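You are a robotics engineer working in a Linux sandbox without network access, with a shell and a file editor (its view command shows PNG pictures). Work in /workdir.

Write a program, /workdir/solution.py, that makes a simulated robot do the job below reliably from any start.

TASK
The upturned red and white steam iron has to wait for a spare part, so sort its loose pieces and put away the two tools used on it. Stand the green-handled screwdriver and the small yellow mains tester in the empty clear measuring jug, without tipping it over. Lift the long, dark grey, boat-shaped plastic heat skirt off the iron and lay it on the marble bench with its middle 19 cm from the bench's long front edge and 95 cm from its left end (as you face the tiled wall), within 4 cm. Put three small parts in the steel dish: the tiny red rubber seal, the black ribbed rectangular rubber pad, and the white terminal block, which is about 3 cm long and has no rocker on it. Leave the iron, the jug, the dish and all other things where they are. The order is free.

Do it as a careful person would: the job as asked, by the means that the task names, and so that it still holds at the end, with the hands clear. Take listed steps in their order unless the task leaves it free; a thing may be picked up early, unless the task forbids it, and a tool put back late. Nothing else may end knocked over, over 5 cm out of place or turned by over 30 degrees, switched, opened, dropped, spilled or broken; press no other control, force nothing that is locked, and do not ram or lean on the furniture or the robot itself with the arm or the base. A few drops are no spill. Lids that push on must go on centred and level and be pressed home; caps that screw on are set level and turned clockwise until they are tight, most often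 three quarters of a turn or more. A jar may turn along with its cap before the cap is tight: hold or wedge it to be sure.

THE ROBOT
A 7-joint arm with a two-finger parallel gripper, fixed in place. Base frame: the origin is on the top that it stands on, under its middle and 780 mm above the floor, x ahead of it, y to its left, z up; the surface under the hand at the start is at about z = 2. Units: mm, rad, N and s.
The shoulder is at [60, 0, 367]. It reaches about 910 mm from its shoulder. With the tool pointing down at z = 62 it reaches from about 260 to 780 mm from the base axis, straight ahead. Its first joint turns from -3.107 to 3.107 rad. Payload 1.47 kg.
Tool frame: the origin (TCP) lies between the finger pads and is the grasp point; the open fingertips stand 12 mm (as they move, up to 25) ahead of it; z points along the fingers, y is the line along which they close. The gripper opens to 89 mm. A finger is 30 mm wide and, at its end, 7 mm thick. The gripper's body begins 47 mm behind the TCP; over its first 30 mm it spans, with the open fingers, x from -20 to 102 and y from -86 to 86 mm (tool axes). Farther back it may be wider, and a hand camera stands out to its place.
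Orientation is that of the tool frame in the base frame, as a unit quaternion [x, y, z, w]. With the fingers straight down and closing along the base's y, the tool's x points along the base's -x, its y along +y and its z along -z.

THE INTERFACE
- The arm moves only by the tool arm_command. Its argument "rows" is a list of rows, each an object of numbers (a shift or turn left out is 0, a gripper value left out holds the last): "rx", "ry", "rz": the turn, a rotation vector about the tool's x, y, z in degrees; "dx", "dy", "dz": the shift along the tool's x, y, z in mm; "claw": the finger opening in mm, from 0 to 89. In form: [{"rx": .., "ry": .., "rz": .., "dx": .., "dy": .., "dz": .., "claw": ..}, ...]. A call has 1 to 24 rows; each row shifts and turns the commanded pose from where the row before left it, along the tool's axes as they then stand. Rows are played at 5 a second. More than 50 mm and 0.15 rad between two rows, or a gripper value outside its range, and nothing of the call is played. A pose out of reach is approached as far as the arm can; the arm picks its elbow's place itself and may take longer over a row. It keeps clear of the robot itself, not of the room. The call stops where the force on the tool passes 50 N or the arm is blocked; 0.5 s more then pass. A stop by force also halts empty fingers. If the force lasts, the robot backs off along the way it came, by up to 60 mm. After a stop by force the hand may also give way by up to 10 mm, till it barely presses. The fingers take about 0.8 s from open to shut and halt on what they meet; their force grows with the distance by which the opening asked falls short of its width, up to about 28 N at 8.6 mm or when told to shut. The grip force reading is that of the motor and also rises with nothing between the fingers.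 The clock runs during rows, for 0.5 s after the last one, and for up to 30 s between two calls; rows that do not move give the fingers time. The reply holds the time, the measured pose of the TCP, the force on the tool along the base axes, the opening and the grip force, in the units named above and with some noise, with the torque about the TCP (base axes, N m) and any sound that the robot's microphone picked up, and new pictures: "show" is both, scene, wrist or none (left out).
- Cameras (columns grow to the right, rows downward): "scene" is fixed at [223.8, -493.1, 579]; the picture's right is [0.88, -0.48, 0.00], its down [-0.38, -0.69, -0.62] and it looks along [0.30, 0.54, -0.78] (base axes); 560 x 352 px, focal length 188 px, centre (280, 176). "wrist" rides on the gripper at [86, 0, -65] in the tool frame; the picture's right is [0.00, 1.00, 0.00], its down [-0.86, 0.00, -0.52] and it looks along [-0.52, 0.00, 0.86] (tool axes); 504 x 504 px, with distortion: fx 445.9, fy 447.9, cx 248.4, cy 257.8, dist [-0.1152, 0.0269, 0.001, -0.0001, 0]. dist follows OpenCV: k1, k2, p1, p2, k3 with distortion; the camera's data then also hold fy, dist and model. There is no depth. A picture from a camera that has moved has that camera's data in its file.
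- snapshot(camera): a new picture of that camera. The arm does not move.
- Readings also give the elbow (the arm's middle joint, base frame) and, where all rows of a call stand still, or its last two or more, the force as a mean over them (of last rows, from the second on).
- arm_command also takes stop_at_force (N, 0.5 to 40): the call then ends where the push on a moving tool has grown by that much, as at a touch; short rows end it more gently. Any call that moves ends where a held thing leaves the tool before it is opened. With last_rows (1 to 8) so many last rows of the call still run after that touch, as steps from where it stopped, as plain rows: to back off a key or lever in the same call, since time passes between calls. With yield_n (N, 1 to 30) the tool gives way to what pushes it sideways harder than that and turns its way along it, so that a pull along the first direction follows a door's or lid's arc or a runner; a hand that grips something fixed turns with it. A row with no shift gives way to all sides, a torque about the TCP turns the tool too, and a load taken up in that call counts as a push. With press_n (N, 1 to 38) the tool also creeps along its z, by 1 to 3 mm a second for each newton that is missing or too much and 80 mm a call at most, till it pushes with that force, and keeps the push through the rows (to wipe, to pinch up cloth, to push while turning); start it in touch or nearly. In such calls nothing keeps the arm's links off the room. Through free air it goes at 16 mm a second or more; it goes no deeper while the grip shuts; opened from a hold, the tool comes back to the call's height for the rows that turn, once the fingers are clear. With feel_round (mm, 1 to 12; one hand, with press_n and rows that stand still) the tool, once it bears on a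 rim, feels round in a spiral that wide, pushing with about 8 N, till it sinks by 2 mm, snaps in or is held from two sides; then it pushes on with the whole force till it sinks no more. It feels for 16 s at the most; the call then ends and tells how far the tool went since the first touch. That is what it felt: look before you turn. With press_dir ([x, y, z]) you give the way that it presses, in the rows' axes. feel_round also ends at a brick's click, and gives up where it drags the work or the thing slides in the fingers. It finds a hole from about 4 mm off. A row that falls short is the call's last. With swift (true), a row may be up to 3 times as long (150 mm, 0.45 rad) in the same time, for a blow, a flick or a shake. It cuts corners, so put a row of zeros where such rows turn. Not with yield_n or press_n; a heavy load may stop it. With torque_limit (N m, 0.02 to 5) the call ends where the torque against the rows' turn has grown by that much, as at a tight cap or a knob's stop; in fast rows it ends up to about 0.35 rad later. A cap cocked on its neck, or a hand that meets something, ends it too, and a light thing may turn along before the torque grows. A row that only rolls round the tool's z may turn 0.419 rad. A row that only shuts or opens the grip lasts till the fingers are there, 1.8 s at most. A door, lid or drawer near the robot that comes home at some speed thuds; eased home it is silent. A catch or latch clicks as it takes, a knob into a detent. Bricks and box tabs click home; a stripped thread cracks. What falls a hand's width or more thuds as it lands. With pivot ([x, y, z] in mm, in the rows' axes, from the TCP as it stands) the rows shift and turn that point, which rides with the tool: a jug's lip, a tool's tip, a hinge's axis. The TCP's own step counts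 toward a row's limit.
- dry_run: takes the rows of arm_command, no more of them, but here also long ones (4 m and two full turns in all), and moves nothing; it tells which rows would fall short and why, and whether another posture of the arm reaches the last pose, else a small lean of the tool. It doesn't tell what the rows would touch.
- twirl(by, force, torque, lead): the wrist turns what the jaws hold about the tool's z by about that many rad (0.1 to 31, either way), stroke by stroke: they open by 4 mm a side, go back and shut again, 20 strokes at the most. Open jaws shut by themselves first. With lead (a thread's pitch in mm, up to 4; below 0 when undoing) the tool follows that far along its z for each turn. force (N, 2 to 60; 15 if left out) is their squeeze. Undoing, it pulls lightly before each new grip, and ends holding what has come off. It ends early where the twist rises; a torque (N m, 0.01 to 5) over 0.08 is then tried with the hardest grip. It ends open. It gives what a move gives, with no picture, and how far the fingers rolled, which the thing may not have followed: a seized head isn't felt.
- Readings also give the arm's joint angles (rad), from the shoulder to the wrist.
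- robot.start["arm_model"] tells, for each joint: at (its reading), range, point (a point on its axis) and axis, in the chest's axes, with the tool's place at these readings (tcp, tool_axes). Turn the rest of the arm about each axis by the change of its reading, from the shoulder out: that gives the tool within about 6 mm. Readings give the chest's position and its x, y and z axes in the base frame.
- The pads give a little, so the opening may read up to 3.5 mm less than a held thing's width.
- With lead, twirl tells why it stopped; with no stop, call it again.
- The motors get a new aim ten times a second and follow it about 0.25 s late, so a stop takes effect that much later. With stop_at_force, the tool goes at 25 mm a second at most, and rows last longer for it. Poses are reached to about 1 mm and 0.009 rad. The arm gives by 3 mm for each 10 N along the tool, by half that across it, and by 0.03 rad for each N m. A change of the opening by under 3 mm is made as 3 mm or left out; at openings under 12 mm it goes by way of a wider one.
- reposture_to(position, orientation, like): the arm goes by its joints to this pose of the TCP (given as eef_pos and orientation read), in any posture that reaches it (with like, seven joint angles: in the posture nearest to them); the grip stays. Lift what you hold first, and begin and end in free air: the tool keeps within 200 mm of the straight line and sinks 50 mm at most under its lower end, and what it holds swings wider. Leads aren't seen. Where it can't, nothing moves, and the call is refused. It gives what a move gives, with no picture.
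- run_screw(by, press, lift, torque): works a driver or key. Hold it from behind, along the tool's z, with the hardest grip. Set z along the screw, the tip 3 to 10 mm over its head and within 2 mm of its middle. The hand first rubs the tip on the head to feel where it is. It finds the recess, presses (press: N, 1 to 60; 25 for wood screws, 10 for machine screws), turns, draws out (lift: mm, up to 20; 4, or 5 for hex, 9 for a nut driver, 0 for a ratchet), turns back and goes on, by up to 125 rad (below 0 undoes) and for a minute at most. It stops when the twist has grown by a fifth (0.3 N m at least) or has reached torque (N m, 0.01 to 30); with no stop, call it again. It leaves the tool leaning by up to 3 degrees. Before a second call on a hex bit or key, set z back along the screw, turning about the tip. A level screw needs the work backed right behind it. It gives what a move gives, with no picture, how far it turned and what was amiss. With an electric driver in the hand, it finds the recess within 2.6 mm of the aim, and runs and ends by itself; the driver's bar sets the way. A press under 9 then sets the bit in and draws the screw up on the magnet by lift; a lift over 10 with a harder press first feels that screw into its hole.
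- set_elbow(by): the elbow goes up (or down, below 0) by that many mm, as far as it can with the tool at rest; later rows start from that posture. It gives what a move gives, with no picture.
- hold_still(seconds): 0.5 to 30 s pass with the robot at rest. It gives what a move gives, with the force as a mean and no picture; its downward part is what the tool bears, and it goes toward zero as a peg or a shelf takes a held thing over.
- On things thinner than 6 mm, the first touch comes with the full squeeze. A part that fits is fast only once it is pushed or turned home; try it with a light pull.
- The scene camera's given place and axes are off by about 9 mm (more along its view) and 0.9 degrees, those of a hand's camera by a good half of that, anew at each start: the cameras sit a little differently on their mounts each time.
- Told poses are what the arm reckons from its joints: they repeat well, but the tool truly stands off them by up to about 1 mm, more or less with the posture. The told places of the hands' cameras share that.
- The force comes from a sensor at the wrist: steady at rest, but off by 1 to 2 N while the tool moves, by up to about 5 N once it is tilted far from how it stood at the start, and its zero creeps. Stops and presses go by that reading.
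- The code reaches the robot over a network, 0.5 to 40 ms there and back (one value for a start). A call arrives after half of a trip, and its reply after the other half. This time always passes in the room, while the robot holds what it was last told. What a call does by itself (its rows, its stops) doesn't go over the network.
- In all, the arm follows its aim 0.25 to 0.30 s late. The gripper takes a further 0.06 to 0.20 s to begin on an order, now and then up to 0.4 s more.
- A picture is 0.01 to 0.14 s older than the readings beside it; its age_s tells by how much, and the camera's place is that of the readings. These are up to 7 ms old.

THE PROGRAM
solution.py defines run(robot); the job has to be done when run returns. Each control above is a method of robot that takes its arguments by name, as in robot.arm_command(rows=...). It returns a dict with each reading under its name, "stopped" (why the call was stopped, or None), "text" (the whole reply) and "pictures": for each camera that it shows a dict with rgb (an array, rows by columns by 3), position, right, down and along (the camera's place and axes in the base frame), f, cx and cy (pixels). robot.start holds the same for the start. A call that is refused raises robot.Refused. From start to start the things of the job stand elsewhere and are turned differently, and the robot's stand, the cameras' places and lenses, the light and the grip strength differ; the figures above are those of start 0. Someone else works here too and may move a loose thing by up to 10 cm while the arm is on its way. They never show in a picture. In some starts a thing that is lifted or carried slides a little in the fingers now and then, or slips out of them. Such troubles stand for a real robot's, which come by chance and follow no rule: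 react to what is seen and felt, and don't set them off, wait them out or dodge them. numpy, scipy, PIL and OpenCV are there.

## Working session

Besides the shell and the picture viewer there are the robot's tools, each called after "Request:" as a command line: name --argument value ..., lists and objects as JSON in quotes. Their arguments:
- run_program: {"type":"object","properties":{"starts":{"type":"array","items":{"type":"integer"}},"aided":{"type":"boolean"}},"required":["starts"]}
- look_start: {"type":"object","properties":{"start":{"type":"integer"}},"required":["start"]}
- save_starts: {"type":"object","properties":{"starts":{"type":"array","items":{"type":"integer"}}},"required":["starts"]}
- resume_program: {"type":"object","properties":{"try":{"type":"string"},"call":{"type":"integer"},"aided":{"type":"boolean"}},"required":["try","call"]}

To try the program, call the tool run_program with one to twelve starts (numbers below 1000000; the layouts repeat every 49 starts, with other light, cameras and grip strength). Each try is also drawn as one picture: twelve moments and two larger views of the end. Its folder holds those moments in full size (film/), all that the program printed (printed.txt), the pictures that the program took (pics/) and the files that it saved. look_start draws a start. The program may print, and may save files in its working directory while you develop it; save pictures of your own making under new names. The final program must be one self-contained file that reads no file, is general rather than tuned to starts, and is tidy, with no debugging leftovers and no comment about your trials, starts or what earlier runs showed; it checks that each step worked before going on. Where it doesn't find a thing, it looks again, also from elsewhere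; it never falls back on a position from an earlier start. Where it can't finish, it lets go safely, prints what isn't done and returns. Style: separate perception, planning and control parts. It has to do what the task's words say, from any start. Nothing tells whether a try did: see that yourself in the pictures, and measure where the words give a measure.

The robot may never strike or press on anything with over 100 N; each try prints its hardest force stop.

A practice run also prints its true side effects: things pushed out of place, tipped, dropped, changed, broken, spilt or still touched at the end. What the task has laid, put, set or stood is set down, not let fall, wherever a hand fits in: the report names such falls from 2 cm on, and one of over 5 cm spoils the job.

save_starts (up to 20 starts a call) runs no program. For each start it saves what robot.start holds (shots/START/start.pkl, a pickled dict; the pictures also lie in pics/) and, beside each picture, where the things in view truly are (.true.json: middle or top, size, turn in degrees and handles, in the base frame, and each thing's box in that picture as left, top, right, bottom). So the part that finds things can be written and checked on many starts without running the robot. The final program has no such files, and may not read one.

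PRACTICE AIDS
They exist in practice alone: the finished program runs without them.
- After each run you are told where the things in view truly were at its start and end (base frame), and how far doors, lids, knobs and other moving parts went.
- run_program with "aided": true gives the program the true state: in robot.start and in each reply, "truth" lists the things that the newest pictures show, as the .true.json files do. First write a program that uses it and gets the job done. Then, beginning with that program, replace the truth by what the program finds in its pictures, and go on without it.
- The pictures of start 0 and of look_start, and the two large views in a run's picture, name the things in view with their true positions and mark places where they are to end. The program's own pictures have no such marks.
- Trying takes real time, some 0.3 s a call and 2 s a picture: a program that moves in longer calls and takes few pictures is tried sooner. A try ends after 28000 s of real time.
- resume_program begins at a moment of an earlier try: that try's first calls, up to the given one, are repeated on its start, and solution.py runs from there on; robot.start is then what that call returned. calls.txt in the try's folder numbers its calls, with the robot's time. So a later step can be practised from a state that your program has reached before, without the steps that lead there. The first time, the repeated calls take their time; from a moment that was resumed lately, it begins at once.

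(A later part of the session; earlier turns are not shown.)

View /workdir/view/a.png

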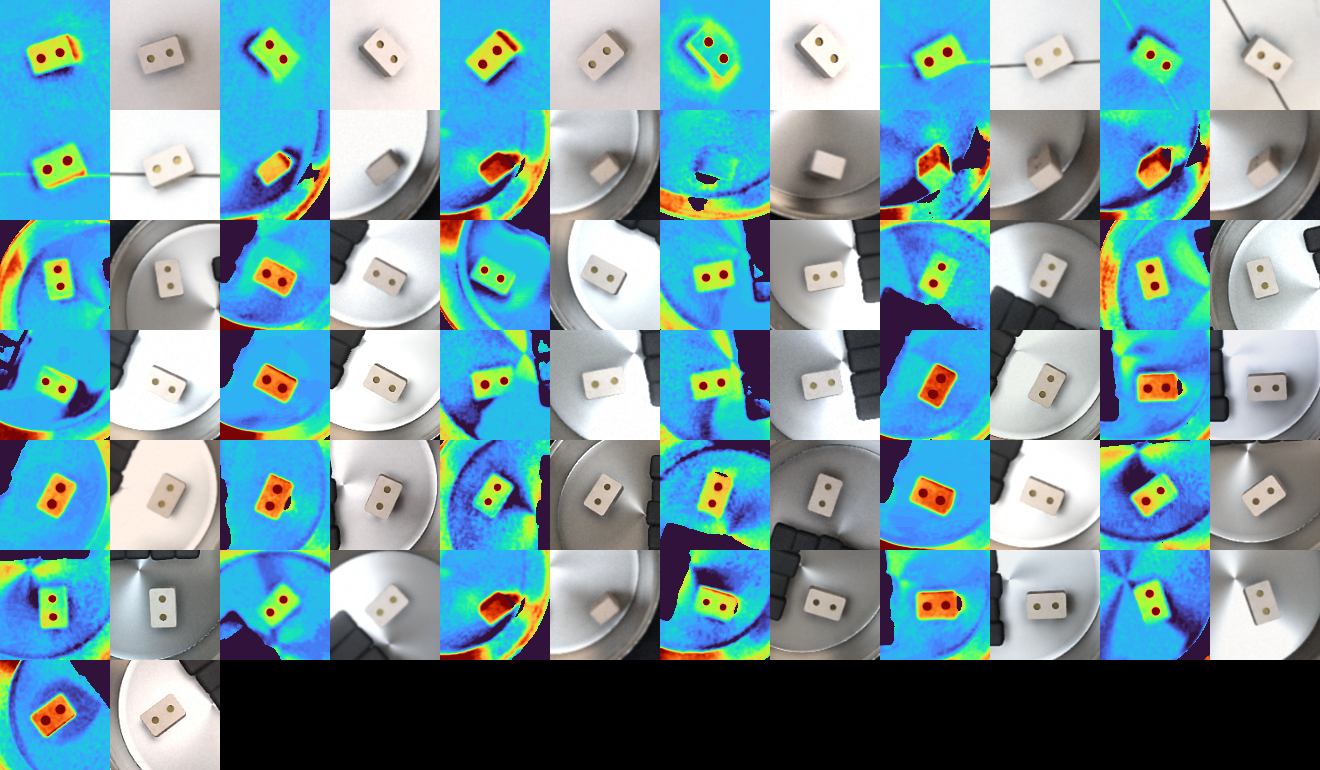

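```bash
cd /workdir/dev; wc -l parts/*; cat build.sh; cat ed.py; cat util.py; ls; ls ../runs | tail -20
```

```text
    94 parts/00_head.py
   196 parts/05_models.py
   195 parts/10_camera.py
   151 parts/20_bench.py
   266 parts/30_things.py
   286 parts/35_scene.py
   157 parts/40_kinematics.py
   343 parts/50_plan.py
    80 parts/60_control.py
   473 parts/70_job.py
  2241 total
#!/bin/bash
cd /workdir/dev
if [ "$1" = final ]; then cat parts/*.py > ../solution.py; else cat parts/*.py trace.py $1 > ../solution.py; fi
python3 -m pyflakes ../solution.py 2>/dev/null || python3 -c "import ast;ast.parse(open('/workdir/solution.py').read())"
wc -l ../solution.py
import glob
def sub(part,old,new,count=1):
    p=glob.glob('/workdir/dev/parts/%s*.py'%part)[0];s=open(p).read()
    assert s.count(old)>=1,('missing',part,old[:60])
    assert count!=1 or s.count(old)==1,('many',part,old[:60])
    open(p,'w').write(s.replace(old,new))
def between(part,start,end,new):
    p=glob.glob('/workdir/dev/parts/%s*.py'%part)[0];s=open(p).read()
    i=s.index(start);j=s.index(end,i) if end else len(s)
    open(p,'w').write(s[:i]+new+s[j:])
import pickle, json, numpy as np, cv2
def load(s):
    return pickle.load(open(f'/workdir/shots/{s}/start.pkl','rb'))
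def truth(s):
    T={}
    for c in ('scene','wrist'):
        for t in json.load(open(f'/workdir/shots/{s}/pics/000_{c}.true.json'))['things']:
            T.setdefault(t['name'],dict(t))
            if 'box' in t: T[t['name']]['box_'+c]=t['box']
    return T
def save(name,rgb):
    cv2.imwrite('/workdir/view/'+name,np.ascontiguousarray(rgb[:,:,::-1]))
def grid(ims,n):
    ims=list(ims)
    while len(ims)%n: ims.append(np.zeros_like(ims[0]))
    return np.vstack([np.hstack(ims[i:i+n]) for i in range(0,len(ims),n)])
def label(im,t):
    im=np.ascontiguousarray(im).copy(); cv2.putText(im,str(t),(5,20),0,0.7,(255,255,0),2); return im
def bench_frame(T):
    b=T['bench front strip']; a=np.radians(b['yaw']); R=np.array([[np.cos(a),-np.sin(a)],[np.sin(a),np.cos(a)]])
    return np.array(b['top'][:2]),R,b['yaw']
def log(run):
    import glob
    return pickle.load(open(glob.glob(f'/workdir/runs/{run}*/log.pkl')[0],'rb'))
def pic(r):
    return list(r['pictures'].values())[0]
def up(im,k):
    return cv2.resize(np.ascontiguousarray(im),None,fx=k,fy=k,interpolation=cv2.INTER_CUBIC)
def parts(pat='[01]*'):
    import glob
    g={}
    src=''.join(open(f).read() for f in sorted(glob.glob('/workdir/dev/parts/'+pat+'.py')))
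    import types,sys
    m=types.ModuleType('sol');sys.modules['sol']=m
    open('/tmp/sol_src.py','w').write(src)
    exec(compile(src,'/tmp/sol_src.py','exec'),m.__dict__)
    return m
def ortho(S,v,pose,xr,yr,res,z=0,ticks=20):
    xs=np.arange(xr[0],xr[1],res);ys=np.arange(yr[1],yr[0],-res);X,Y=np.meshgrid(xs,ys)
    P=pose(np.stack([X,Y,np.full_like(X,z)],-1));im=v.sample(v.rgb,P).copy()
    im=(255*(im/255.)**0.7).astype(np.uint8)
    if ticks:
      for x in range(int(np.ceil(xr[0]/ticks))*ticks,xr[1],ticks):
        for y in range(int(np.ceil(yr[0]/ticks))*ticks,yr[1],ticks):
            cv2.drawMarker(im,(int((x-xr[0])/res),int((yr[1]-y)/res)),(0,255,0) if x and y else (255,255,0),0,5)
    return im
def true_world(S,T):
    W={}
    def P(n,z,dyaw=0):
        t=T[n];return S.Pose(np.array([*t['centre'][:2],z],float),S.turn(S.UP*(t['yaw']+dyaw)*S.DEG))
    for n,k in (('red steam seal','seal'),('terminal block','block'),('black ribbed rubber pad','pad'),('steel parts dish','dish'),('iron heat skirt','skirt')):
        if n in T: W[k]=P(n,T[n]['foot_top_z'][0])
    j=P('measuring jug',2);W['jug']=S.Pose(j([-14,0,0]),j.R)
    t=P('yellow mains tester',8.7,-90);W['tester']=S.Pose(t([-65.5,0,0]),t.R)
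    t=P('green screwdriver',16.5,-90);W['driver']=S.Pose(t([-115.5,0,0]),t.R)
    b=T['bench front strip'];b=S.Pose(np.array(b['top'],float),S.turn(S.UP*b['yaw']*S.DEG));W['bench']=S.Pose(b([-1050,-130,0]),b.R)
    return W
def views_of(S,L,idx,mount=True):
    out=[]
    for i in idx:
        e=L['log'][i];p=dict(e['pic']);p['rgb']=cv2.imdecode(p['rgb'],1)
        m=S.Mount();m.error=e['mount'] if mount is True else np.array(mount)
        m.offset=S.Pose(m.error[:3]*m.SPREAD[:3],S.turn(m.error[3:]*m.SPREAD[3:]))
        out.append(S.View(p,m,e['opening']))
    return out
def survey_idx(L):
    out=[]
    for i,e in enumerate(L['log']):
        if ('survey',) not in e['ctx']: break
        out.append(i)
    return out
def survey_views(S,L):
    idx=survey_idx(L);return views_of(S,L,idx,L['log'][idx[-1]+1]['mount'])
build.sh
chk.py
e1.py
e10.py
e11.py
e12.py
e13.py
e2.py
e3.py
e4.py
e5.py
e6.py
e7.py
e8.py
e9.py
ed.py
explib.py
fake.py
harness.py
parts
stub.py
t10.py
t11.py
t12.py
t13.py
t14.py
t15.py
t16.py
t17.py
t18.py
t19.py
t2.py
t20.py
t21.py
t22.py
t23.py
t24.py
t25.py
t26.py
t27.py
t28.py
t29.py
t3.py
t30.py
t31.py
t32.py
t33.py
t34.py
t35.py
t36.py
t37.py
t38.py
t39.py
t4.py
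t40.py
t41.py
t5.py
t6.py
t7.py
t8.py
t9.py
t_cal.py
tr.sh
trace.py
util.py
032_start335
032_start336
032_start337
032_start338
032_start339
032_start340
032_start341
033_start309
033_start312
033_start316
033_start323
033_start324
033_start327
033_start330
033_start342
034_start401
034_start404
034_start408
035_start401
035_start404
```

```bash
cd /workdir/dev; cat parts/30_things.py
```

```text
# ======================================================================================
# Perception: things known by their colour and silhouette
# ======================================================================================

@dataclass
class Sighting:
    """Where a thing seems to lie; a misfit below 1 is a fair match."""
    pose: Pose
    misfit: float
    size: tuple = None


def colour_strength(view, colour):
    """An image that is high where the colour is, and the levels at which to cut it."""
    red, green, blue = np.moveaxis(view.smooth, 2, 0)
    if colour == "red":
        return (red - np.maximum(green, blue)) / (red + 25), (0.16, 0.25, 0.34)
    if colour == "yellow":
        return (np.minimum(red, 1.2 * green) - blue) / (np.maximum(red, green) + 25), (0.26, 0.38, 0.5)
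    if colour == "green":
        return (green - np.maximum(red, 0.9 * blue)) / (green + 25), (0.1, 0.17, 0.26)
    if colour == "white":
        return np.minimum(red, green), (58, 75, 100, 130, 165, 200)
    return -view.light, (-135, -110, -85, -62)


def warmth_over_mat(view):
    """How much warmer in hue each pixel is than the bluest of the view's dark parts."""
    red, _, blue = np.moveaxis(cv2.GaussianBlur(view.smooth, (0, 0), 1.0), 2, 0)
    hue, dark = (red + 4) / (blue + 4), (view.light < 74) & view.clear
    return hue - (np.percentile(hue[dark], 30) if dark.any() else 0.0)


def blobs(view, colour, least=10):
    """The patches of a colour, as (pixels of the outline, area, whether the whole patch is in view)."""
    strength, levels = colour_strength(view, colour)
    masks = [((strength > level) & view.clear).astype(np.uint8) for level in levels]
    if colour in ("yellow", "green"):
        masks = [cv2.morphologyEx(mask, cv2.MORPH_CLOSE, np.ones((5, 5), np.uint8)) for mask in masks]
    if colour == "black":       # from the navy mat only its hue tells it apart
        warmth, brush = warmth_over_mat(view), cv2.getStructuringElement(cv2.MORPH_ELLIPSE, (7, 7))
        masks += [cv2.morphologyEx(mask * (warmth > level), cv2.MORPH_OPEN, brush)
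                  for mask in masks[1:] for level in (0.11, 0.15, 0.19)]
    for mask in masks:
        contours, tree = cv2.findContours(mask, cv2.RETR_CCOMP, cv2.CHAIN_APPROX_NONE)
        for contour, (_, _, _, parent) in zip(contours, tree[0] if contours else []):
            area = cv2.contourArea(contour)
            if parent < 0 and area >= least:
                yield contour[:, 0].astype(float), area, bool(view.contains(contour[:, 0]).all())


COMPASS = np.array([heading(a)[:2] for a in np.arange(0, 360, 10) * DEG])


def fit_silhouette(view, outline, corners, ground):
    """Lay a convex shape on the ground so that it casts the outline; gives a Sighting."""
    middle = (corners.max(0) + corners.min(0)) / 2
    level, eye = ground + middle[2], view.pose.p
    seen = view.on_plane(outline, level)
    centre = (seen.max(0) + seen.min(0)) / 2
    reach = ((seen - centre)[:, :2] @ COMPASS.T).max(0)

    def fit(yaws):
        turned = Rotation.from_rotvec(yaws[:, None] * UP).as_matrix() @ (corners - middle).T
        points = turned.transpose(0, 2, 1) + centre
        cast = eye + (points - eye) * (eye[2] - level) / (eye[2] - points[..., 2:])
        miss = reach - ((cast - centre)[..., :2] @ COMPASS.T).max(1)
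        shift, swell = 2 * miss @ COMPASS / len(COMPASS), miss.mean(1)
        rest = (miss - shift @ COMPASS.T).std(1)
        best = rest.argmin()
        return yaws[best], shift[best], swell[best], rest[best]

    yaw = fit(np.arange(0, 360, 5) * DEG)[0]
    yaw, shift, swell, rest = fit(yaw + np.arange(-4, 4.1, 0.5) * DEG)
    grain, span = view.grain(centre), np.ptp(corners[:, 0])
    misfit = np.hypot(rest / (0.5 + 0.35 * grain + 0.012 * span), swell / (1.2 + 1.3 * grain + 0.02 * span))
    pose = upright([*(centre[:2] + shift), ground], yaw)
    return Sighting(pose.shifted(-pose.R @ at_height(middle, 0)), float(misfit))


def sight_by_silhouette(view, colour, shapes, ground):
    """All patches of the colour that one of the shapes (corner points by size) explains."""
    found = []
    span = max(np.ptp(corners[:, 0]) for corners in shapes.values())
    for outline, area, whole in blobs(view, colour):
        if not whole:
            continue
        hull = cv2.convexHull(outline.astype(np.float32))[:, 0]
        seen = view.on_plane(hull, ground)
        across = spatial.distance.pdist(seen).max()
        if not 0.6 * span < across < 1.5 * span + 12 or area < 0.55 * cv2.contourArea(hull):
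            continue
        if view.grain(seen[0]) < 2.2:
            found += [replace(fit_silhouette(view, hull, corners, ground), size=size) for size, corners in shapes.items()]
    return found


def best_per_place(sightings, apart):
    out = []
    for sighting in sorted(sightings, key=lambda s: s.misfit):
        if all(flat_distance(sighting.pose.p, other.pose.p) > apart for other in out):
            out.append(sighting)
    return out


def sight_parts(view, part, ground, size=None):
    """Where the view may show a small part lying at the ground's height, best first; `size` says on which side."""
    sizes = (size,) if size else (part.size,) + part.toppled
    found = sight_by_silhouette(view, part.colour, {size: part.corners(size) for size in sizes}, ground)
    found = [replace(s, misfit=s.misfit + 0.25 * (s.size != sizes[0])) for s in found]
    return best_per_place([s for s in found if s.misfit < 1], part.size[1])


def shaft_contrast(view, tool, pose):
    """How well a thin shaft stands out where the pose puts it."""
    along = np.linspace(tool.coloured + 6, tool.length - 6, 20)
    lines = np.array([[(x, y, 0) for x in along] for y in np.arange(-13, 13.1, 1.0)])
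    points = pose(lines)
    shown = view.shows(points).all(0)
    if shown.sum() < 3:
        return 0.0
    profile = np.sqrt(view.sample(view.light, points))[:, shown]
    sides = (profile[:4].mean(0) + profile[-4:].mean(0)) / 2
    return float(np.median(np.abs(profile[7:-7] - sides).max(0) - np.abs(profile[:4].mean(0) - sides)))


def sight_tools(view, tool, ground):
    """Where the view may show a tool lying on the ground, best first."""
    found = []
    for sighting in sight_by_silhouette(view, tool.colour, {None: tool.corners()}, ground):
        pose = sighting.pose.shifted(tool.radius * UP)
        if tool.length > 2 * tool.coloured:
            pose = max(pose, pose * upright((tool.coloured, 0, 0), np.pi), key=lambda p: shaft_contrast(view, tool, p))
        found.append(replace(sighting, pose=pose))
    return best_per_place([s for s in found if s.misfit < 1], tool.length)


# ======================================================================================
# Perception: things known by their edges
# ======================================================================================

def edge_field(light, blur):
    """Edge strength and direction as doubled-angle vectors, so that either polarity counts alike."""
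    root = cv2.GaussianBlur(np.sqrt(light + 8), (0, 0), blur)
    gy, gx = np.gradient(root)
    usual = 1.6 * cv2.GaussianBlur(gx * gx + gy * gy, (0, 0), 3 * blur + 1) + (0.07 / blur) ** 2
    field_ = np.dstack([gx * gx - gy * gy, 2 * gx * gy]) / usual[..., None]
    return cv2.GaussianBlur(field_, (0, 0), 0.5 + 0.6 * blur)


def doubled_normals(tangents):
    x, y = np.moveaxis(unit(tangents[..., :2] + 1e-9), -1, 0)
    return np.stack([y * y - x * x, -2 * x * y], -1)


class Outline:
    """The edges of a thing in its own frame, as short pieces that are matched to the pictures' edges.

    Where the `whole` of it has to show, a search counts only the weaker half of its curves.
    """

    def __init__(self, curves, yaws=(0,), spacing=5.0, whole=False):
        points, tangents = [], []
        for curve in curves:
            run = np.r_[0, np.cumsum(np.linalg.norm(np.diff(curve, axis=0), axis=1))]
            marks = np.linspace(0, run[-1], max(3, int(run[-1] / spacing)) + 1)
            line = np.column_stack([np.interp(marks, run, column) for column in np.transpose(curve)])
            points.append((line[1:] + line[:-1]) / 2)
            tangents.append(unit(np.diff(line, axis=0)))
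        self.points, self.tangents = np.vstack(points), np.vstack(tangents)
        self.yaws, self.whole = np.array(yaws) * DEG, whole
        self.radius = float(np.linalg.norm(self.points[:, :2], axis=1).max())
        labels = np.repeat(range(len(points)), [len(p) for p in points]) if whole else np.round(self.points[:, 2] / 40)
        self.groups = [np.flatnonzero(labels == label) for label in np.unique(labels)]

    def search(self, views, chart, ground, most=3):
        """The best few poses on the chart for the thing standing at the ground's height, with their scores."""
        half = int(self.radius / chart.step) + 2
        heights = [round(self.points[group, 2].mean()) for group in self.groups]
        fields = {z: self._from_above(views, chart, ground + z) for z in set(heights)}
        best, best_yaw = np.full(chart.shape, -1.0), np.zeros(chart.shape)
        for yaw in self.yaws:
            own = chart.frame.R.T @ turn(UP * yaw)
            cells = np.round((self.points @ own.T)[:, :2] / chart.step).astype(int) + half
            normals = doubled_normals(self.tangents @ own.T)
            means = np.zeros((len(self.groups),) + chart.shape, np.float32)
            for (mean, group, z), axis in itertools.product(zip(means, self.groups, heights), (0, 1)):
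                kernel = np.zeros((2 * half + 1,) * 2, np.float32)
                np.add.at(kernel, (cells[group, 1], cells[group, 0]), normals[group, axis] / len(group))
                mean += cv2.filter2D(fields[z][axis], -1, kernel, borderType=cv2.BORDER_CONSTANT)
            score = (np.sort(means, 0)[:len(means) // 2].mean(0) if self.whole else
                     np.average(means, 0, [len(group) for group in self.groups]))
            best_yaw[score > best] = yaw
            best = np.maximum(best, score)
        rows, cols = np.nonzero(best == ndimage.maximum_filter(best, half // 2 + 1))
        peaks = sorted(zip(rows, cols), key=lambda cell: -best[cell])[:most]
        return [(float(best[cell]), upright(chart.ground[cell] + ground * UP, best_yaw[cell])) for cell in peaks]

    @staticmethod
    def _from_above(views, chart, z):
        total, count = np.zeros((2,) + chart.shape, np.float32), np.zeros(chart.shape, np.float32)
        for view in views:
            pixels = view.project(chart.at(z))
            shown = ndimage.binary_erosion(view.contains(pixels), iterations=2, border_value=1)
            if shown.any():
                blur = 0.4 * chart.step / view.grain(chart.at(z)[shown].mean(0))
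                above = read_at(cv2.GaussianBlur(view.light, (0, 0), blur), pixels)
                total += np.moveaxis(edge_field(above, 0.9), 2, 0) * shown
                count += shown
        return total / np.maximum(count, 1)

    def score(self, pose, views, blur=1.0, need=0.75):
        """The mean edge strength along the outline; what is out of view counts as none below the needed share."""
        points, ahead = pose(self.points), pose(self.points + self.tangents)
        total = shown = 0.0
        for view in views:
            if blur not in view.edge_fields:
                view.edge_fields[blur] = edge_field(view.light, blur)
            pixels = view.project(points)
            inside = view.contains(pixels)
            strength = (read_at(view.edge_fields[blur], pixels) * doubled_normals(view.project(ahead) - pixels)).sum(1)
            total, shown = total + strength[inside].sum(), shown + inside.sum()
        return float(total / max(shown, need * len(points)))

    def refine(self, pose, views, free="xy", need=0.75):
        """The nearby pose that fits best, and its score. Free are shifts "xyz", tilts "ab" and the turn "c"."""
        steps = np.array([1.0, 1.0, 2.0] + [1.5 / self.radius] * 3) * [axis in free for axis in "xyzabc"]
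        index = np.flatnonzero(steps)

        def moved(x):
            change = np.zeros(6)
            change[index] = x * steps[index]
            return Pose(pose.p + change[:3], turn(change[3:]) @ pose.R)

        x, scale = np.zeros(len(index)), np.mean([view.grain(pose.p) for view in views])
        for blur in (3.0, 1.0):
            simplex = x + np.vstack([np.zeros(len(x)), 1.2 * blur * scale * np.eye(len(x))])
            x = optimize.minimize(lambda x: -self.score(moved(x), views, blur, need), x, method="Nelder-Mead",
                                  options={"initial_simplex": simplex, "xatol": 0.15, "fatol": 2e-3}).x
        return self.score(moved(x), views, 1.0, need), moved(x)


def arc(x, y, z, radius, first=0, last=360):
    return np.array([radius * heading(a) + (x, y, z) for a in np.linspace(first, last, 48) * DEG])


def top_edges(part, size):
    """The four sides of the top of the pad or the block as it lies on that side, and the pad's grooves."""
    length, width, height = size
    corners = [(a * length / 2, b * width / 2, height) for a, b in ((1, 1), (-1, 1), (-1, -1), (1, -1), (1, 1))]
    grooves = [[(x, 1 - width / 2, height), (x, width / 2 - 1, height)] for x in (-24, -8, 8, 24) if part is PAD]
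    return Outline(list(zip(corners, corners[1:])) + grooves, range(0, 180, 5 if part is PAD else 8),
                   2.5 if part is PAD else 1.2, whole=True)


DISH_EDGES = Outline([arc(0, 0, DISH_HEIGHT, DISH_RIM), arc(0, 0, DISH_FLOOR_HEIGHT, DISH_FLOOR)])
JUG_BODY_EDGES = Outline([arc(0, 0, JUG_HEIGHT, JUG_RIM), arc(0, 0, 3, JUG_FLOOR)])
JUG_EDGES = Outline([arc(0, 0, JUG_HEIGHT, JUG_RIM, -135, 135), arc(0, 0, 3, JUG_FLOOR),
                     [JUG_RIM * heading(135 * DEG) + JUG_HEIGHT * UP, (-JUG_SPOUT + 3, 9, JUG_HEIGHT),
                      (-JUG_SPOUT, 0, JUG_HEIGHT), (-JUG_SPOUT + 3, -9, JUG_HEIGHT),
                      JUG_RIM * heading(-135 * DEG) + JUG_HEIGHT * UP]]
                    + [[(JUG_RIM + 2, y, 134), (JUG_HANDLE - 8, y, 132)] for y in (-10, 10)])
SKIRT_EDGES = Outline([np.vstack([SKIRT_OUTLINE, SKIRT_OUTLINE[:1]])] + [arc(*r) for r in SKIRT_RINGS], range(0, 360, 4))
TOP_EDGES = {size: top_edges(part, size) for part in (PAD, BLOCK) for size in (part.size,) + part.toppled}
```

```bash
cd /workdir/dev; cat parts/35_scene.py; cat parts/05_models.py | sed -n 1,110p
```

```text
# ======================================================================================
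# Perception: the scene as a whole
# ======================================================================================

EDGES = {DISH: (DISH_EDGES, 0.45), JUG: (JUG_BODY_EDGES, 0.3), SKIRT: (SKIRT_EDGES, 0.38)}
MARKS = {PAD: range(-32, 33, 8), BLOCK: (-10.5, -6, 0, 6, 10.5)}    # places along a part, in turn plain and marked
SKIRT_HEIGHTS = (150.0, 1.0, 120.0, 180.0, 80.0, 40.0)


def is_dark(view, points):
    shown = view.shows(points)
    return shown.any() and np.percentile(view.sample(view.light, points)[shown], 35) < 125


def colour_share(view, colour, points):
    """The share of the visible points that have the colour."""
    strength, levels = colour_strength(view, colour)
    shown = view.shows(points)
    return float(np.mean(view.sample(strength, points)[shown] > levels[0])) if shown.sum() > 3 else 0.0


def shows_marks(view, part, sighting):
    """Whether the top of a part as sighted is evenly of its colour, but for its darker grooves or screws."""
    places, (_, width, height) = MARKS[part], sighting.size
    window = np.linspace(-0.35, 0.35, 11) * (places[1] - places[0])
    across = np.linspace(-1, 1, 9) * (width / 3 - 2 if part is PAD else 0.8)
    points = sighting.pose([[[(x + dx, y, height) for y in across] for dx in window] for x in places])
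    light = view.sample(view.light, points.reshape(-1, 3)).reshape(points.shape[:3]).mean(2)
    plain = np.median(light[::2], 1)
    marks = np.sort(light[1::2].min(1) / np.minimum(plain[1:], plain[:-1]))
    return bool(colour_share(view, part.colour, points[::2].reshape(-1, 3)) > 0.9 and plain.min() > 0.55 * plain.max()
                and marks[:3].max() < 0.9)


def shows_plain_white(view, sighting):
    """Whether the top of a part as sighted is evenly light."""
    points = sighting.pose([sighting.size * np.array([x, y, 1]) for x in np.linspace(-0.35, 0.35, 7)
                            for y in np.linspace(-0.3, 0.3, 5)])
    dim, bright = np.percentile(view.sample(view.smooth.min(2), points), (10, 90))
    return bool(view.shows(points).all() and dim > max(80, 0.68 * bright))


def patch_middle(view, colour, space):
    """The middle of all pixels of the colour within the outline that the points cast, or None."""
    strength, levels = colour_strength(view, colour)
    inside = view.covered_by([view.project(space)]) & view.clear
    rows, cols = np.nonzero(ndimage.binary_opening((strength > levels[0]) & inside))
    return (cols.mean(), rows.mean()) if len(rows) > 80 else None


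class Scene:
    """Where the things of the job were last seen, and how to find them in new views."""

    def __init__(self):
        self.bench = None
        self.places = {}        # sightings from close up
        self.leads = {}         # rough sightings from wide views, likeliest first
        self.lost_at = {}
        self.misses = []        # (thing, place) where the fingers got no hold of it
        self.stowed = {}        # sightings in the dish or the jug, as from its middle
        self.iron = np.empty((0, 3))
        self.bumps = []         # where the hand met something unforeseen on its way
        self.snags = []         # where the fingertips did, on their way down

    def note(self, thing, sighting):
        self.places[thing] = sighting
        for record in (self.leads, self.lost_at, self.stowed):
            record.pop(thing, None)
        if thing is SKIRT and sighting.pose.p[2] > 100 and not len(self.iron):
            foot = 30 - sighting.pose.p[2]
            body, heel = box((-140, 135), (-80, 75), (foot, -9)), box((-172, -140), (-85, 40), (foot, 6))
            self.iron = sighting.pose(box_points([body, heel], 14))

    def stow(self, thing, sighting):
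        self.lose(thing, sighting.pose(thing.middle))
        self.stowed[thing] = replace(sighting, pose=sighting.pose.shifted(-self.places[vessel_for(thing)].pose.p))

    def lose(self, thing, near):
        self.places.pop(thing, None)
        self.lost_at[thing] = near

    def _is_doubtful(self, thing, sighting):
        return sum(other is thing and flat_distance(place, sighting.pose.p) < 6 for other, place in self.misses) >= 3

    def best_guesses(self):
        return {**{thing: leads[0] for thing, leads in self.leads.items() if leads}, **self.places}

    def _distance_to(self, thing, point):
        guess = self.best_guesses().get(thing)
        return flat_distance(guess.pose.p, point) if guess else np.inf

    # ---- rough leads from wide views

    def gather_leads(self, thing, views):
        if isinstance(thing, Body):
            chart = Chart(self.bench.edge, (-150, 0), (1000, WORK_DEPTH), 3.0)
            self.leads[thing] = [Sighting(pose, 1 - score) for score, pose in self._search(thing, views, chart)[:3]
                                 if score > EDGES[thing][1]]
            return
        found = [s for view in views for s in self._silhouettes(thing, view)]

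        def support(sighting):
            centre = sighting.pose(thing.middle)
            agreeing = sum(1.2 - s.misfit for s in found if flat_distance(s.pose(thing.middle), centre) < 25)
            return agreeing / np.sqrt(1 + sum(view.shows(centre) for view in views))

        self.leads[thing] = sorted(best_per_place(found, 25), key=support, reverse=True)[:3]

    def _silhouettes(self, thing, view, size=None):
        found = sight_tools(view, thing, MAT_TOP / 2) if thing in TOOLS else sight_parts(view, thing, MAT_TOP / 2, size)
        out = []
        for sighting in found:
            centre = sighting.pose(thing.middle)
            if thing in TOOLS or self._lies_free(view, thing, centre):
                eye, rise = view.pose.p, self.bench.ground(centre) - MAT_TOP / 2
                out.append(replace(sighting, pose=sighting.pose.shifted((eye - centre) * rise / (eye - centre)[2])))
        return out

    def _lies_free(self, view, part, centre):
        """Whether a small thing seen there is on the mat or the marble, and not on something else."""
        if any(self._distance_to(vessel, centre) < 0.75 * vessel.radius for vessel in (DISH, JUG)):
            return False
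        around = ring(0.6 * part.size[0] + 7, 0, 3) + at_height(centre, MAT_TOP)
        return self.bench.on_marble(centre) or view.sample(mat_coloured(view), around).mean() > 0.4

    def _search(self, thing, views, chart):
        outline, least = EDGES[thing]
        found = []
        for z in SKIRT_HEIGHTS if thing is SKIRT else (MAT_TOP,):
            for score, pose in outline.search(views, chart, z, most=4):
                if thing is JUG and self._distance_to(DISH, pose.p) < 110:
                    continue
                if thing is not SKIRT or any(is_dark(view, pose(ring(40, 3))) for view in views):
                    found.append((score, pose))
            if any(score > 1.25 * least for score, _ in found):
                break
        return sorted(found, key=lambda hit: -hit[0])

    # ---- exact places from close views

    def sight(self, thing, views, near):
        """The thing as close views taken round the point `near` show it, or None."""
        if isinstance(thing, Body):
            return self._sight_body(thing, views, near)
        found = [s for view in views for s in self._silhouettes(thing, view) if s.misfit < 0.8
                 and (thing is not PAD or self.bench.on_marble(s.pose.p) or shows_marks(view, PAD, s))]
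        if thing in MARKS and not found:
            found = [replace(s, pose=Pose(at_height(s.pose.p, self.bench.ground(s.pose.p)), s.pose.R))
                     for s in self._by_edges(thing, views, Chart.around(near, 150, thing.size[1] / 25), MAT_TOP / 2)
                     if self._lies_free(views[0], thing, s.pose.p)]
        return min((s for s in found if not self._is_doubtful(thing, s)), key=lambda s: s.misfit, default=None)

    def _sight_body(self, body, views, near):
        outline, least = EDGES[body]
        hits = self._search(body, views, Chart.around(near, 150 + outline.radius, 2.5))
        score, pose = max((outline.refine(pose, views, "xyzabc" if body is SKIRT else "xy") for _, pose in hits[:2]),
                          key=lambda hit: hit[0], default=(0, None))
        if body is SKIRT and hits and score < 0.72:       # it may lie aslant on something
            level = upright(at_height(pose.p, max(pose.p[2], 0)), bearing(pose.R[:, 0]))
            seeds = [pose] + [Pose(level.p + rise * UP, turn(heading(azimuth * DEG) * slant * DEG) @ level.R)
                              for azimuth in range(0, 360, 60) for slant, rise in ((18, 5), (18, 40), (36, 40))]
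            score, pose = max((outline.refine(seed, views, "xyzabc") for seed in seeds), key=lambda hit: hit[0])
        if score < least:
            return None
        if body is JUG:
            pose = max((upright(pose.p, a * DEG) for a in range(0, 360, 6)), key=lambda p: JUG_EDGES.score(p, views))
            pose = JUG_EDGES.refine(pose, views, "xyc")[1]
        return Sighting(pose, 1 - score)

    def _by_edges(self, part, views, chart, ground):
        """Sightings of the pad or the block by the edges of its top, for where its colour does not stand out."""
        found = []
        for size in (part.size,) + part.toppled:
            for score, pose in TOP_EDGES[size].search(views, chart, ground):
                if score > 0.1:
                    sighting = Sighting(TOP_EDGES[size].refine(pose, views, "xyc")[1], 1 - score, size)
                    alone = part is BLOCK and (ground > MAT_TOP or self.bench.on_marble(pose.p)) and score > 0.2
                    if any(shows_plain_white(view, sighting) if alone else shows_marks(view, part, sighting)
                           for view in views):
                        found.append(sighting)
        return found

    @staticmethod
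    def _tracked(old, view, outline, free, least):
        """The sighting moved a little to fit the view's edges, or None."""
        score, pose = outline.refine(old.pose, [view], free, need=0.25)
        return replace(old, pose=pose) if score > least and flat_distance(pose.p, old.pose.p) < 10 else None

    def follow_up(self, thing, view):
        """The thing as a view from the hovering hand shows it, if it is still about where it was."""
        old = self.places[thing]
        if isinstance(thing, Body):
            outline, least = EDGES[thing]
            return self._tracked(old, view, JUG_EDGES if thing is JUG else outline, "xyc" if thing is SKIRT else "xy",
                                 0.7 * least)
        for sighting in self._silhouettes(thing, view, old.size):
            if flat_distance(sighting.pose(thing.middle), old.pose(thing.middle)) < 14:
                return sighting
        tracked = self._tracked(old, view, TOP_EDGES[old.size], "xyc", 0.4) if thing in MARKS else None
        if tracked or thing is PAD:
            return tracked
        top = (np.linspace(0.1, 0.9, 20)[:, None] * [thing.coloured, 0, 0] if thing in TOOLS
               else ring(0.3 * old.size[1], old.size[2], 2))
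        return old if colour_share(view, thing.colour, old.pose(top)) > 0.8 else None

    def shows_well(self, thing, view):
        return view.shows(self.places[thing].pose(EDGES[thing][0].points)).mean() > 0.45

    # ---- checks of the result

    def part_in_dish(self, part, view):
        """Whether the view shows the part in the dish; notes how it lies there."""
        dish = self.places[DISH].pose.p
        floor = dish + DISH_FLOOR_HEIGHT * UP

        def inside(sightings):
            return [s for s in sightings if flat_distance(s.pose.p, dish) < DISH_RIM - 0.4 * part.size[1]]

        sure = 0.5 if part is BLOCK else 0.9     # the bright floor has patches of the block's colour
        found = inside(s for z in (0, 12) for s in sight_parts(view, part, floor[2] + z) if s.misfit < sure)
        if part in MARKS and not found:
            found = inside(self._by_edges(part, [view], Chart.around(floor, DISH_RIM + 10, 0.8), floor[2]))
        last = self.stowed.get(part)
        last = replace(last, pose=last.pose.shifted(dish)) if last else self.places.get(part)
        if part in MARKS and last and inside([last]) and not found:
            score, pose = TOP_EDGES[last.size].refine(last.pose, [view], "xyc")
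            found = [replace(last, pose=pose)] * (score > 0.55)
        if part is SEAL and not found:      # it may be half hidden, and nothing else in the dish is red
            spots = [view.on_plane(outline, floor[2]).mean(0) for outline, area, _ in blobs(view, part.colour)
                     if 35 < area * view.grain(floor) ** 2 < 250]
            found = inside(Sighting(upright(spot, 0), 1.0, part.size) for spot in spots)
        if found:
            self.stow(part, min(found, key=lambda s: s.misfit))
        return bool(found)

    def tool_in_jug(self, tool, views):
        """Whether two views show the tool standing in the jug, tip down; notes how it stands."""
        jug = self.places[JUG].pose.p
        space = jug + np.vstack([ring(JUG_FLOOR, 0), ring(JUG_RIM, JUG_HEIGHT), ring(0.5 * tool.length, tool.length)])
        pixels = [patch_middle(view, tool.colour, space) for view in views]
        if len(views) < 2 or any(pixel is None for pixel in pixels):
            return False
        handle, miss = meeting_point([v.pose.p for v in views], [v.rays([p])[0] for v, p in zip(views, pixels)])
        from_tip = tool.length - 0.45 * tool.coloured
        cosine = min((handle[2] - jug[2]) / from_tip, 0.97)
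        if miss > 15 or cosine < 0.5 or flat_distance(handle, jug) > JUG_RIM * max(1.0, from_tip / 130):
            return False
        up = cosine * UP + np.sqrt(1 - cosine ** 2) * unit(at_height(handle - jug, 0))
        self.stow(tool, Sighting(Pose(handle + up * (tool.length - from_tip), np.roll(frame_from(-up, UP), 1, axis=1)), 1.0))
        return True

    def skirt_error(self):
        """How far the skirt's middle lies from the asked place on the bench."""
        middle = self.bench.corner.inverse()(self.places[SKIRT].pose.p)
        return float(np.linalg.norm(middle - (SKIRT_FROM_LEFT, SKIRT_FROM_FRONT, 0)))

    # ---- what the hand has to keep clear of

    def contents(self, vessel):
        """Points on the things that are known to be in the dish or the jug."""
        at = self.places[vessel].pose.p
        return np.vstack([np.empty((0, 3))] + [s.pose(box_points(thing.boxes(s.size), 5)) + at
                                               for thing, s in self.stowed.items() if vessel_for(thing) is vessel])

    def clouds(self, without=None, shrink=0.0):
        """Points on everything known but one thing; the clutter, whose shape is partly a guess, may be shrunk."""
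        if self.bench is None:
            return [np.vstack([ring(radius, 220, 30) for radius in range(220, 1000, 30)])]
        guesses = self.best_guesses()
        shapes = {thing: dish_points(s.pose) if thing is DISH else jug_points(s.pose) if thing is JUG
                  else s.pose(box_points(thing.boxes(s.size), 5)) for thing, s in guesses.items()}
        clutter = self.bench.clutter(shrink)
        for thing, points in shapes.items():
            if thing in (DISH, JUG):
                clutter = clutter[np.hypot(*(clutter - guesses[thing].pose.p).T[:2]) > thing.radius + 30]
            elif points[:, 2].min() < 100:
                apart = spatial.cKDTree(points[:, :2]).query(clutter[:, :2])[0]
                under = (clutter[:, 2] < points[:, 2].min() - 4) & (thing is SKIRT)
                clutter = clutter[under | (apart > (5 if thing in PARTS else 9 if thing in TOOLS else 22))]
        others = [points for thing, points in shapes.items() if thing is not without]
        if JUG in self.places:
            jutting = self.contents(JUG)
            others.append(jutting[jutting[:, 2] > JUG_HEIGHT])
        return [clutter, self.bench.limits, self.iron] + others + ([] if shrink else self.bumps)


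# ======================================================================================
# The hand and the things of the job, as shapes in their own frames
# ======================================================================================

HAND_CAMERA = Pose(np.array([86.0, 0.0, -65.0]), frame_from([-0.516, 0, 0.8566], [0, 1.0, 0]))
FINGER_WIDTH = 30.0
WIDE_OPEN = 89.0
MAT_TOP = 2.0


def fingertip_reach(opening):
    """How far the fingertips stand ahead of the TCP; they swing forward as they close."""
    return float(np.interp(opening, [0, 15, 30, 45, 60, 75, 89], [25, 25, 24.3, 22.8, 20.4, 16.8, 12]))


def box(x, y, z):
    """A box from its spans along the three axes: (pose of its middle, half sizes)."""
    spans = np.array([x, y, z], float)
    return Pose(spans.mean(1), np.eye(3)), np.abs(spans[:, 1] - spans[:, 0]) / 2


def finger_boxes(opening):
    tip, half = fingertip_reach(opening), opening / 2
    return [box((-15, 15), (side * half, side * (half + thick)), (tip - back, tip - front))
            for side in (-1, 1) for thick, front, back in ((7, 0, 10), (13, 10, 46))]


def fingertip_points(opening):
    return np.array([(x, side * (opening / 2 + y), fingertip_reach(opening))
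                     for x in np.linspace(-14, 14, 5) for side in (-1, 1) for y in (1, 6)])


def palm_boxes(opening):
    knuckle = 56 + opening / 3
    slant = turn([0, -31 * DEG, 0])
    return [box((-10, 10), (-opening / 2 - 28, opening / 2 + 28), (-36, fingertip_reach(opening) - 48)),
            box((-9, 9), (-knuckle, knuckle), (-60 - opening / 3, -34 - opening / 6)),
            box((-26, 26), (-49, 49), (-85, -47)),
            box((-38, 38), (-52, 52), (-185, -85)),
            box((-58, -30), (-18, 18), (-122, -82)),
            (Pose(np.array([89.0, 0, -83]), slant), np.array([15.0, 22, 15])),
            box((30, 80), (-12, 12), (-120, -82))]


@dataclass(frozen=True)
class Part:
    """A small part: a block of this length, width and height, with its origin under its middle."""
    name: str
    colour: str
    size: tuple
    toppled: tuple = ()     # its sizes when it lies on another side
    chamfer: float = 1.0
    profile: tuple = ()     # (radius, height) of a round part
    look_from = 270.0

    @property
    def middle(self):
        return self.size[2] / 2 * UP

    def boxes(self, size=None):
        length, width, height = size or self.size
        return [box((-length / 2, length / 2), (-width / 2, width / 2), (0, height))]

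    def corners(self, size=None):
        length, width, height = size or self.size
        if self.profile:
            lying = np.vstack([ring(radius, z, 2.5) for radius, z in self.profile])
            return lying if length == width else lying[:, [0, 2, 1]] + (0, -width / 2, height / 2)
        cut = np.array([length, width, height]) / 2 - self.chamfer * (1 - np.eye(3))
        return np.vstack([cut * signs for signs in itertools.product((-1, 1), repeat=3)]) + height / 2 * UP


@dataclass(frozen=True)
class Tool:
    """A hand tool along its own x, from the handle's end (the origin) to the tip."""
    name: str
    colour: str
    length: float
    handle: tuple       # (place along the tool, radius) of the coloured part
    grip_at: float
    leans: tuple
    look_from = 330.0

    @property
    def middle(self):
        return np.array([0.35 * self.length, 0, 0])

    @property
    def coloured(self):
        return self.handle[-1][0]

    @property
    def radius(self):
        return max(r for _, r in self.handle)

    def boxes(self, size=None):
        thick, r = max(x for x, r in self.handle if r > 0.7 * self.radius), self.radius
        return [box((0, thick), (-r, r), (-r, r)), box((thick, self.length), (-3, 3), (-3, 3))]

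    def corners(self):
        """Points round the coloured part as it lies on the ground."""
        return np.array([(x, r * np.cos(a), self.radius + r * np.sin(a))
                         for x, r in self.handle for a in np.arange(0, 360, 30) * DEG])


@dataclass(frozen=True)
class Body:
    """A larger thing, with its origin under its middle."""
    name: str
    height: float
```

```bash
cd /workdir/dev; cat t39.py; echo ------; cat t41.py; echo -----; cat t34.py; echo ----; cat t33.py; echo; cat chk.py
```

```text
from t33 import *
import glob,os,time
S=parts('[0123]*')
def scene_for(run):
    L=log(run);sc=S.Scene();vs=survey_views(S,L);sc.bench=S.Bench(*S.find_front_edge(vs),vs);return sc,L
def lying(t): return t['foot_top_z'][1]-t['foot_top_z'][0]
def res(s,t):
    if s is None: return 'NONE'
    return 'e%.0f m%.2f%s'%(S.flat_distance(s.pose.p,t['centre']),s.misfit,'' if abs(s.size[2]-lying(t))<3 else ' WRONGSIZE')
if __name__=='__main__':
  for run in sys.argv[1:]:
    sc,L=scene_for(run);T={};last=None
    for i,e in enumerate(L['log']):
        T.update(e['truth']);d=[c for c in e['ctx'] if c[0]=='data']
        if not d: continue
        part,name=(S.PAD,'black ribbed rubber pad') if 'pad' in d[0][1] else (S.BLOCK,'terminal block')
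        if name not in e['truth']: continue
        t=T[name];c=np.array(t['centre'],float);v=views_of(S,L,[i])[0]
        if np.linalg.norm(v.pose.p-c)>340: continue
        D=np.array(T['steel parts dish']['centre'],float);D[2]=2;sc.places[S.DISH]=S.Sighting(S.upright(D,0),0)
        key=(name,d[0][2],lying(t),round(c[0]/5))
        if key!=last: print('\n',run[-3:],i,part.colour,d[0][2],'h',lying(t),end=': ');last=key
        if S.flat_distance(c,D)<70:
            sc.stowed.clear();ok=sc.part_in_dish(part,v);s=sc.stowed.get(part)
            print(res(s and S.replace(s,pose=s.pose.shifted(D)),t),end=' | ')
        else: print(res(sc.sight(part,[v],c+[25,-20,0]),t),end=' | ')
------
from t39 import *
def block_cases():
    for run,idx in (('034_start408',(23,24,25,26)),('035_start401',(47,48,49)),('033_start323',(18,19,20,21,23))):
        L=log(run)
        for i in idx: yield run,i,L['log'][i]['truth']['terminal block'],views_of(S,L,[i])[0]
    for d in sorted(glob.glob('/workdir/runs/03[123]_*')):
        run=os.path.basename(d);L=log(run);T={};n=0
        for i,e in enumerate(L['log']):
            T.update(e['truth'])
            if e['held'] or 'steel parts dish' not in e['truth'] or 'terminal block' not in e['truth'] or ('inspect','steel dish') not in e['ctx']: continue
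            t=T['terminal block']
            if S.flat_distance(t['centre'],T['steel parts dish']['centre'])<70 and n<1:
                n+=1;yield run,i,t,views_of(S,L,[i])[0]
def warm(v):
    red,_,blue=np.moveaxis(v.smooth,2,0);hue=(red+4)/(blue+4)
    return hue-(cv2.medianBlur(np.clip(hue*170,0,255).astype(np.uint8),81))/170
if __name__=='__main__':
  ims=[]
  for run,i,t,v in block_cases():
    c=np.array(t['centre'],float);px=v.project(c[None])[0].astype(int);w=55;x,y=np.clip(px,w,503-w)
    a=np.clip(warm(v)*1000+60,0,255)*(v.light>70)
    im=cv2.applyColorMap(a[y-w:y+w,x-w:x+w].astype(np.uint8),cv2.COLORMAP_TURBO)[...,::-1]
    ims.append(np.hstack([im,v.rgb[y-w:y+w,x-w:x+w]]))
  save('a.png',grid(ims,6))
-----
from t33 import *
S=parts('[0123]*');ims=[]
def allc():
    yield from cases(S,['035_start401','035_start404'],'black ribbed rubber pad')
    L=log('033_start330')
    for i in (13,17,18,139,142,150,90,91):
        if 'black ribbed rubber pad' in L['log'][i]['truth']: yield '330',i,'edge',L['log'][i]['truth']['black ribbed rubber pad'],views_of(S,L,[i])[0],None
if __name__=='__main__':
  for run,i,zone,t,v,T in allc():
    c=np.array(t['centre'],float)
    if not(zone in('mat','edge') and c[2]>7): continue
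    px=v.project(c[None])[0].astype(int);w=90;x,y=np.clip(px,w,503-w)
    sm=cv2.GaussianBlur(v.smooth,(0,0),1.0)
    hue=(sm[...,0]+4)/(sm[...,2]+4);m=np.median(hue[(v.light<74)&v.clear]) ; q=np.percentile(hue[(v.light<74)&v.clear],30)
    a=np.clip((hue-q)*600+60,0,255)*(v.light<125)
    im=cv2.applyColorMap(a[y-w:y+w,x-w:x+w].astype(np.uint8),cv2.COLORMAP_TURBO)[...,::-1]
    ims.append(label(im,'%s %d'%(run[-3:],i)))
  save('a.png',grid(ims,8))
----
import sys; from util import *
def cases(S,runs,name):
  for run in runs:
    L=log(run);T={}
    for i,e in enumerate(L['log']):
        T.update(e['truth'])
        d=[c for c in e['ctx'] if c[0]=='data' and name.split()[-1] in c[1]]
        if d and name in e['truth']:
            yield run,i,d[0][2],T[name],views_of(S,L,[i])[0],T
if __name__=='__main__':
  S=parts('[0123]*');ims=[]
  for run,i,zone,t,v,T in cases(S,['035_start401','035_start404'],'black ribbed rubber pad'):
    c=np.array(t['centre'],float)
    if np.linalg.norm(v.pose.p-c)>400 or not(zone in('mat','edge') and c[2]>7): continue
    px=v.project(c[None])[0].astype(int);w=95;x,y=np.clip(px,w,503-w)
    im=(255*(v.rgb[y-w:y+w,x-w:x+w]/255.)**0.6).astype(np.uint8)
    ims.append(label(im,'%s %d'%(run[-3:],i)))
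  save('a.png',grid(ims,7))

import pickle,sys,glob,numpy as np,re
for d in sorted(glob.glob('/workdir/runs/%s_*'%sys.argv[1])):
    try: L=pickle.load(open(d+'/log.pkl','rb'))['log']
    except Exception as e: print(d,e);continue
    T={}
    for e in L: T.update(e['truth'])
    if not T: continue
    c=lambda n:np.array(T[n]['centre'])
    D=c('steel parts dish');J=c('measuring jug')
    o=['%s r%.0f z%.0f'%(k,np.hypot(*(c(n)-D)[:2]),c(n)[2]) for k,n in (('pad','black ribbed rubber pad'),('blk','terminal block'),('seal','red steam seal'))]
    o+=['%s z%.0f t%d'%(k,c(n)[2],180-T[n]['tilt']) for k,n in (('test','yellow mains tester'),('drv','green screwdriver'))]
    t=open(d+'/trace.txt').read()
    print(d[14:],*o,'| slid %d off %d ref %d noview %d stop %d'%(t.count('slid True'),t.count('off posture'),t.count('!! refused'),t.count('no view'),t.count('!! stop')),'EXC'*('Traceback' in t),sep='  ')
```

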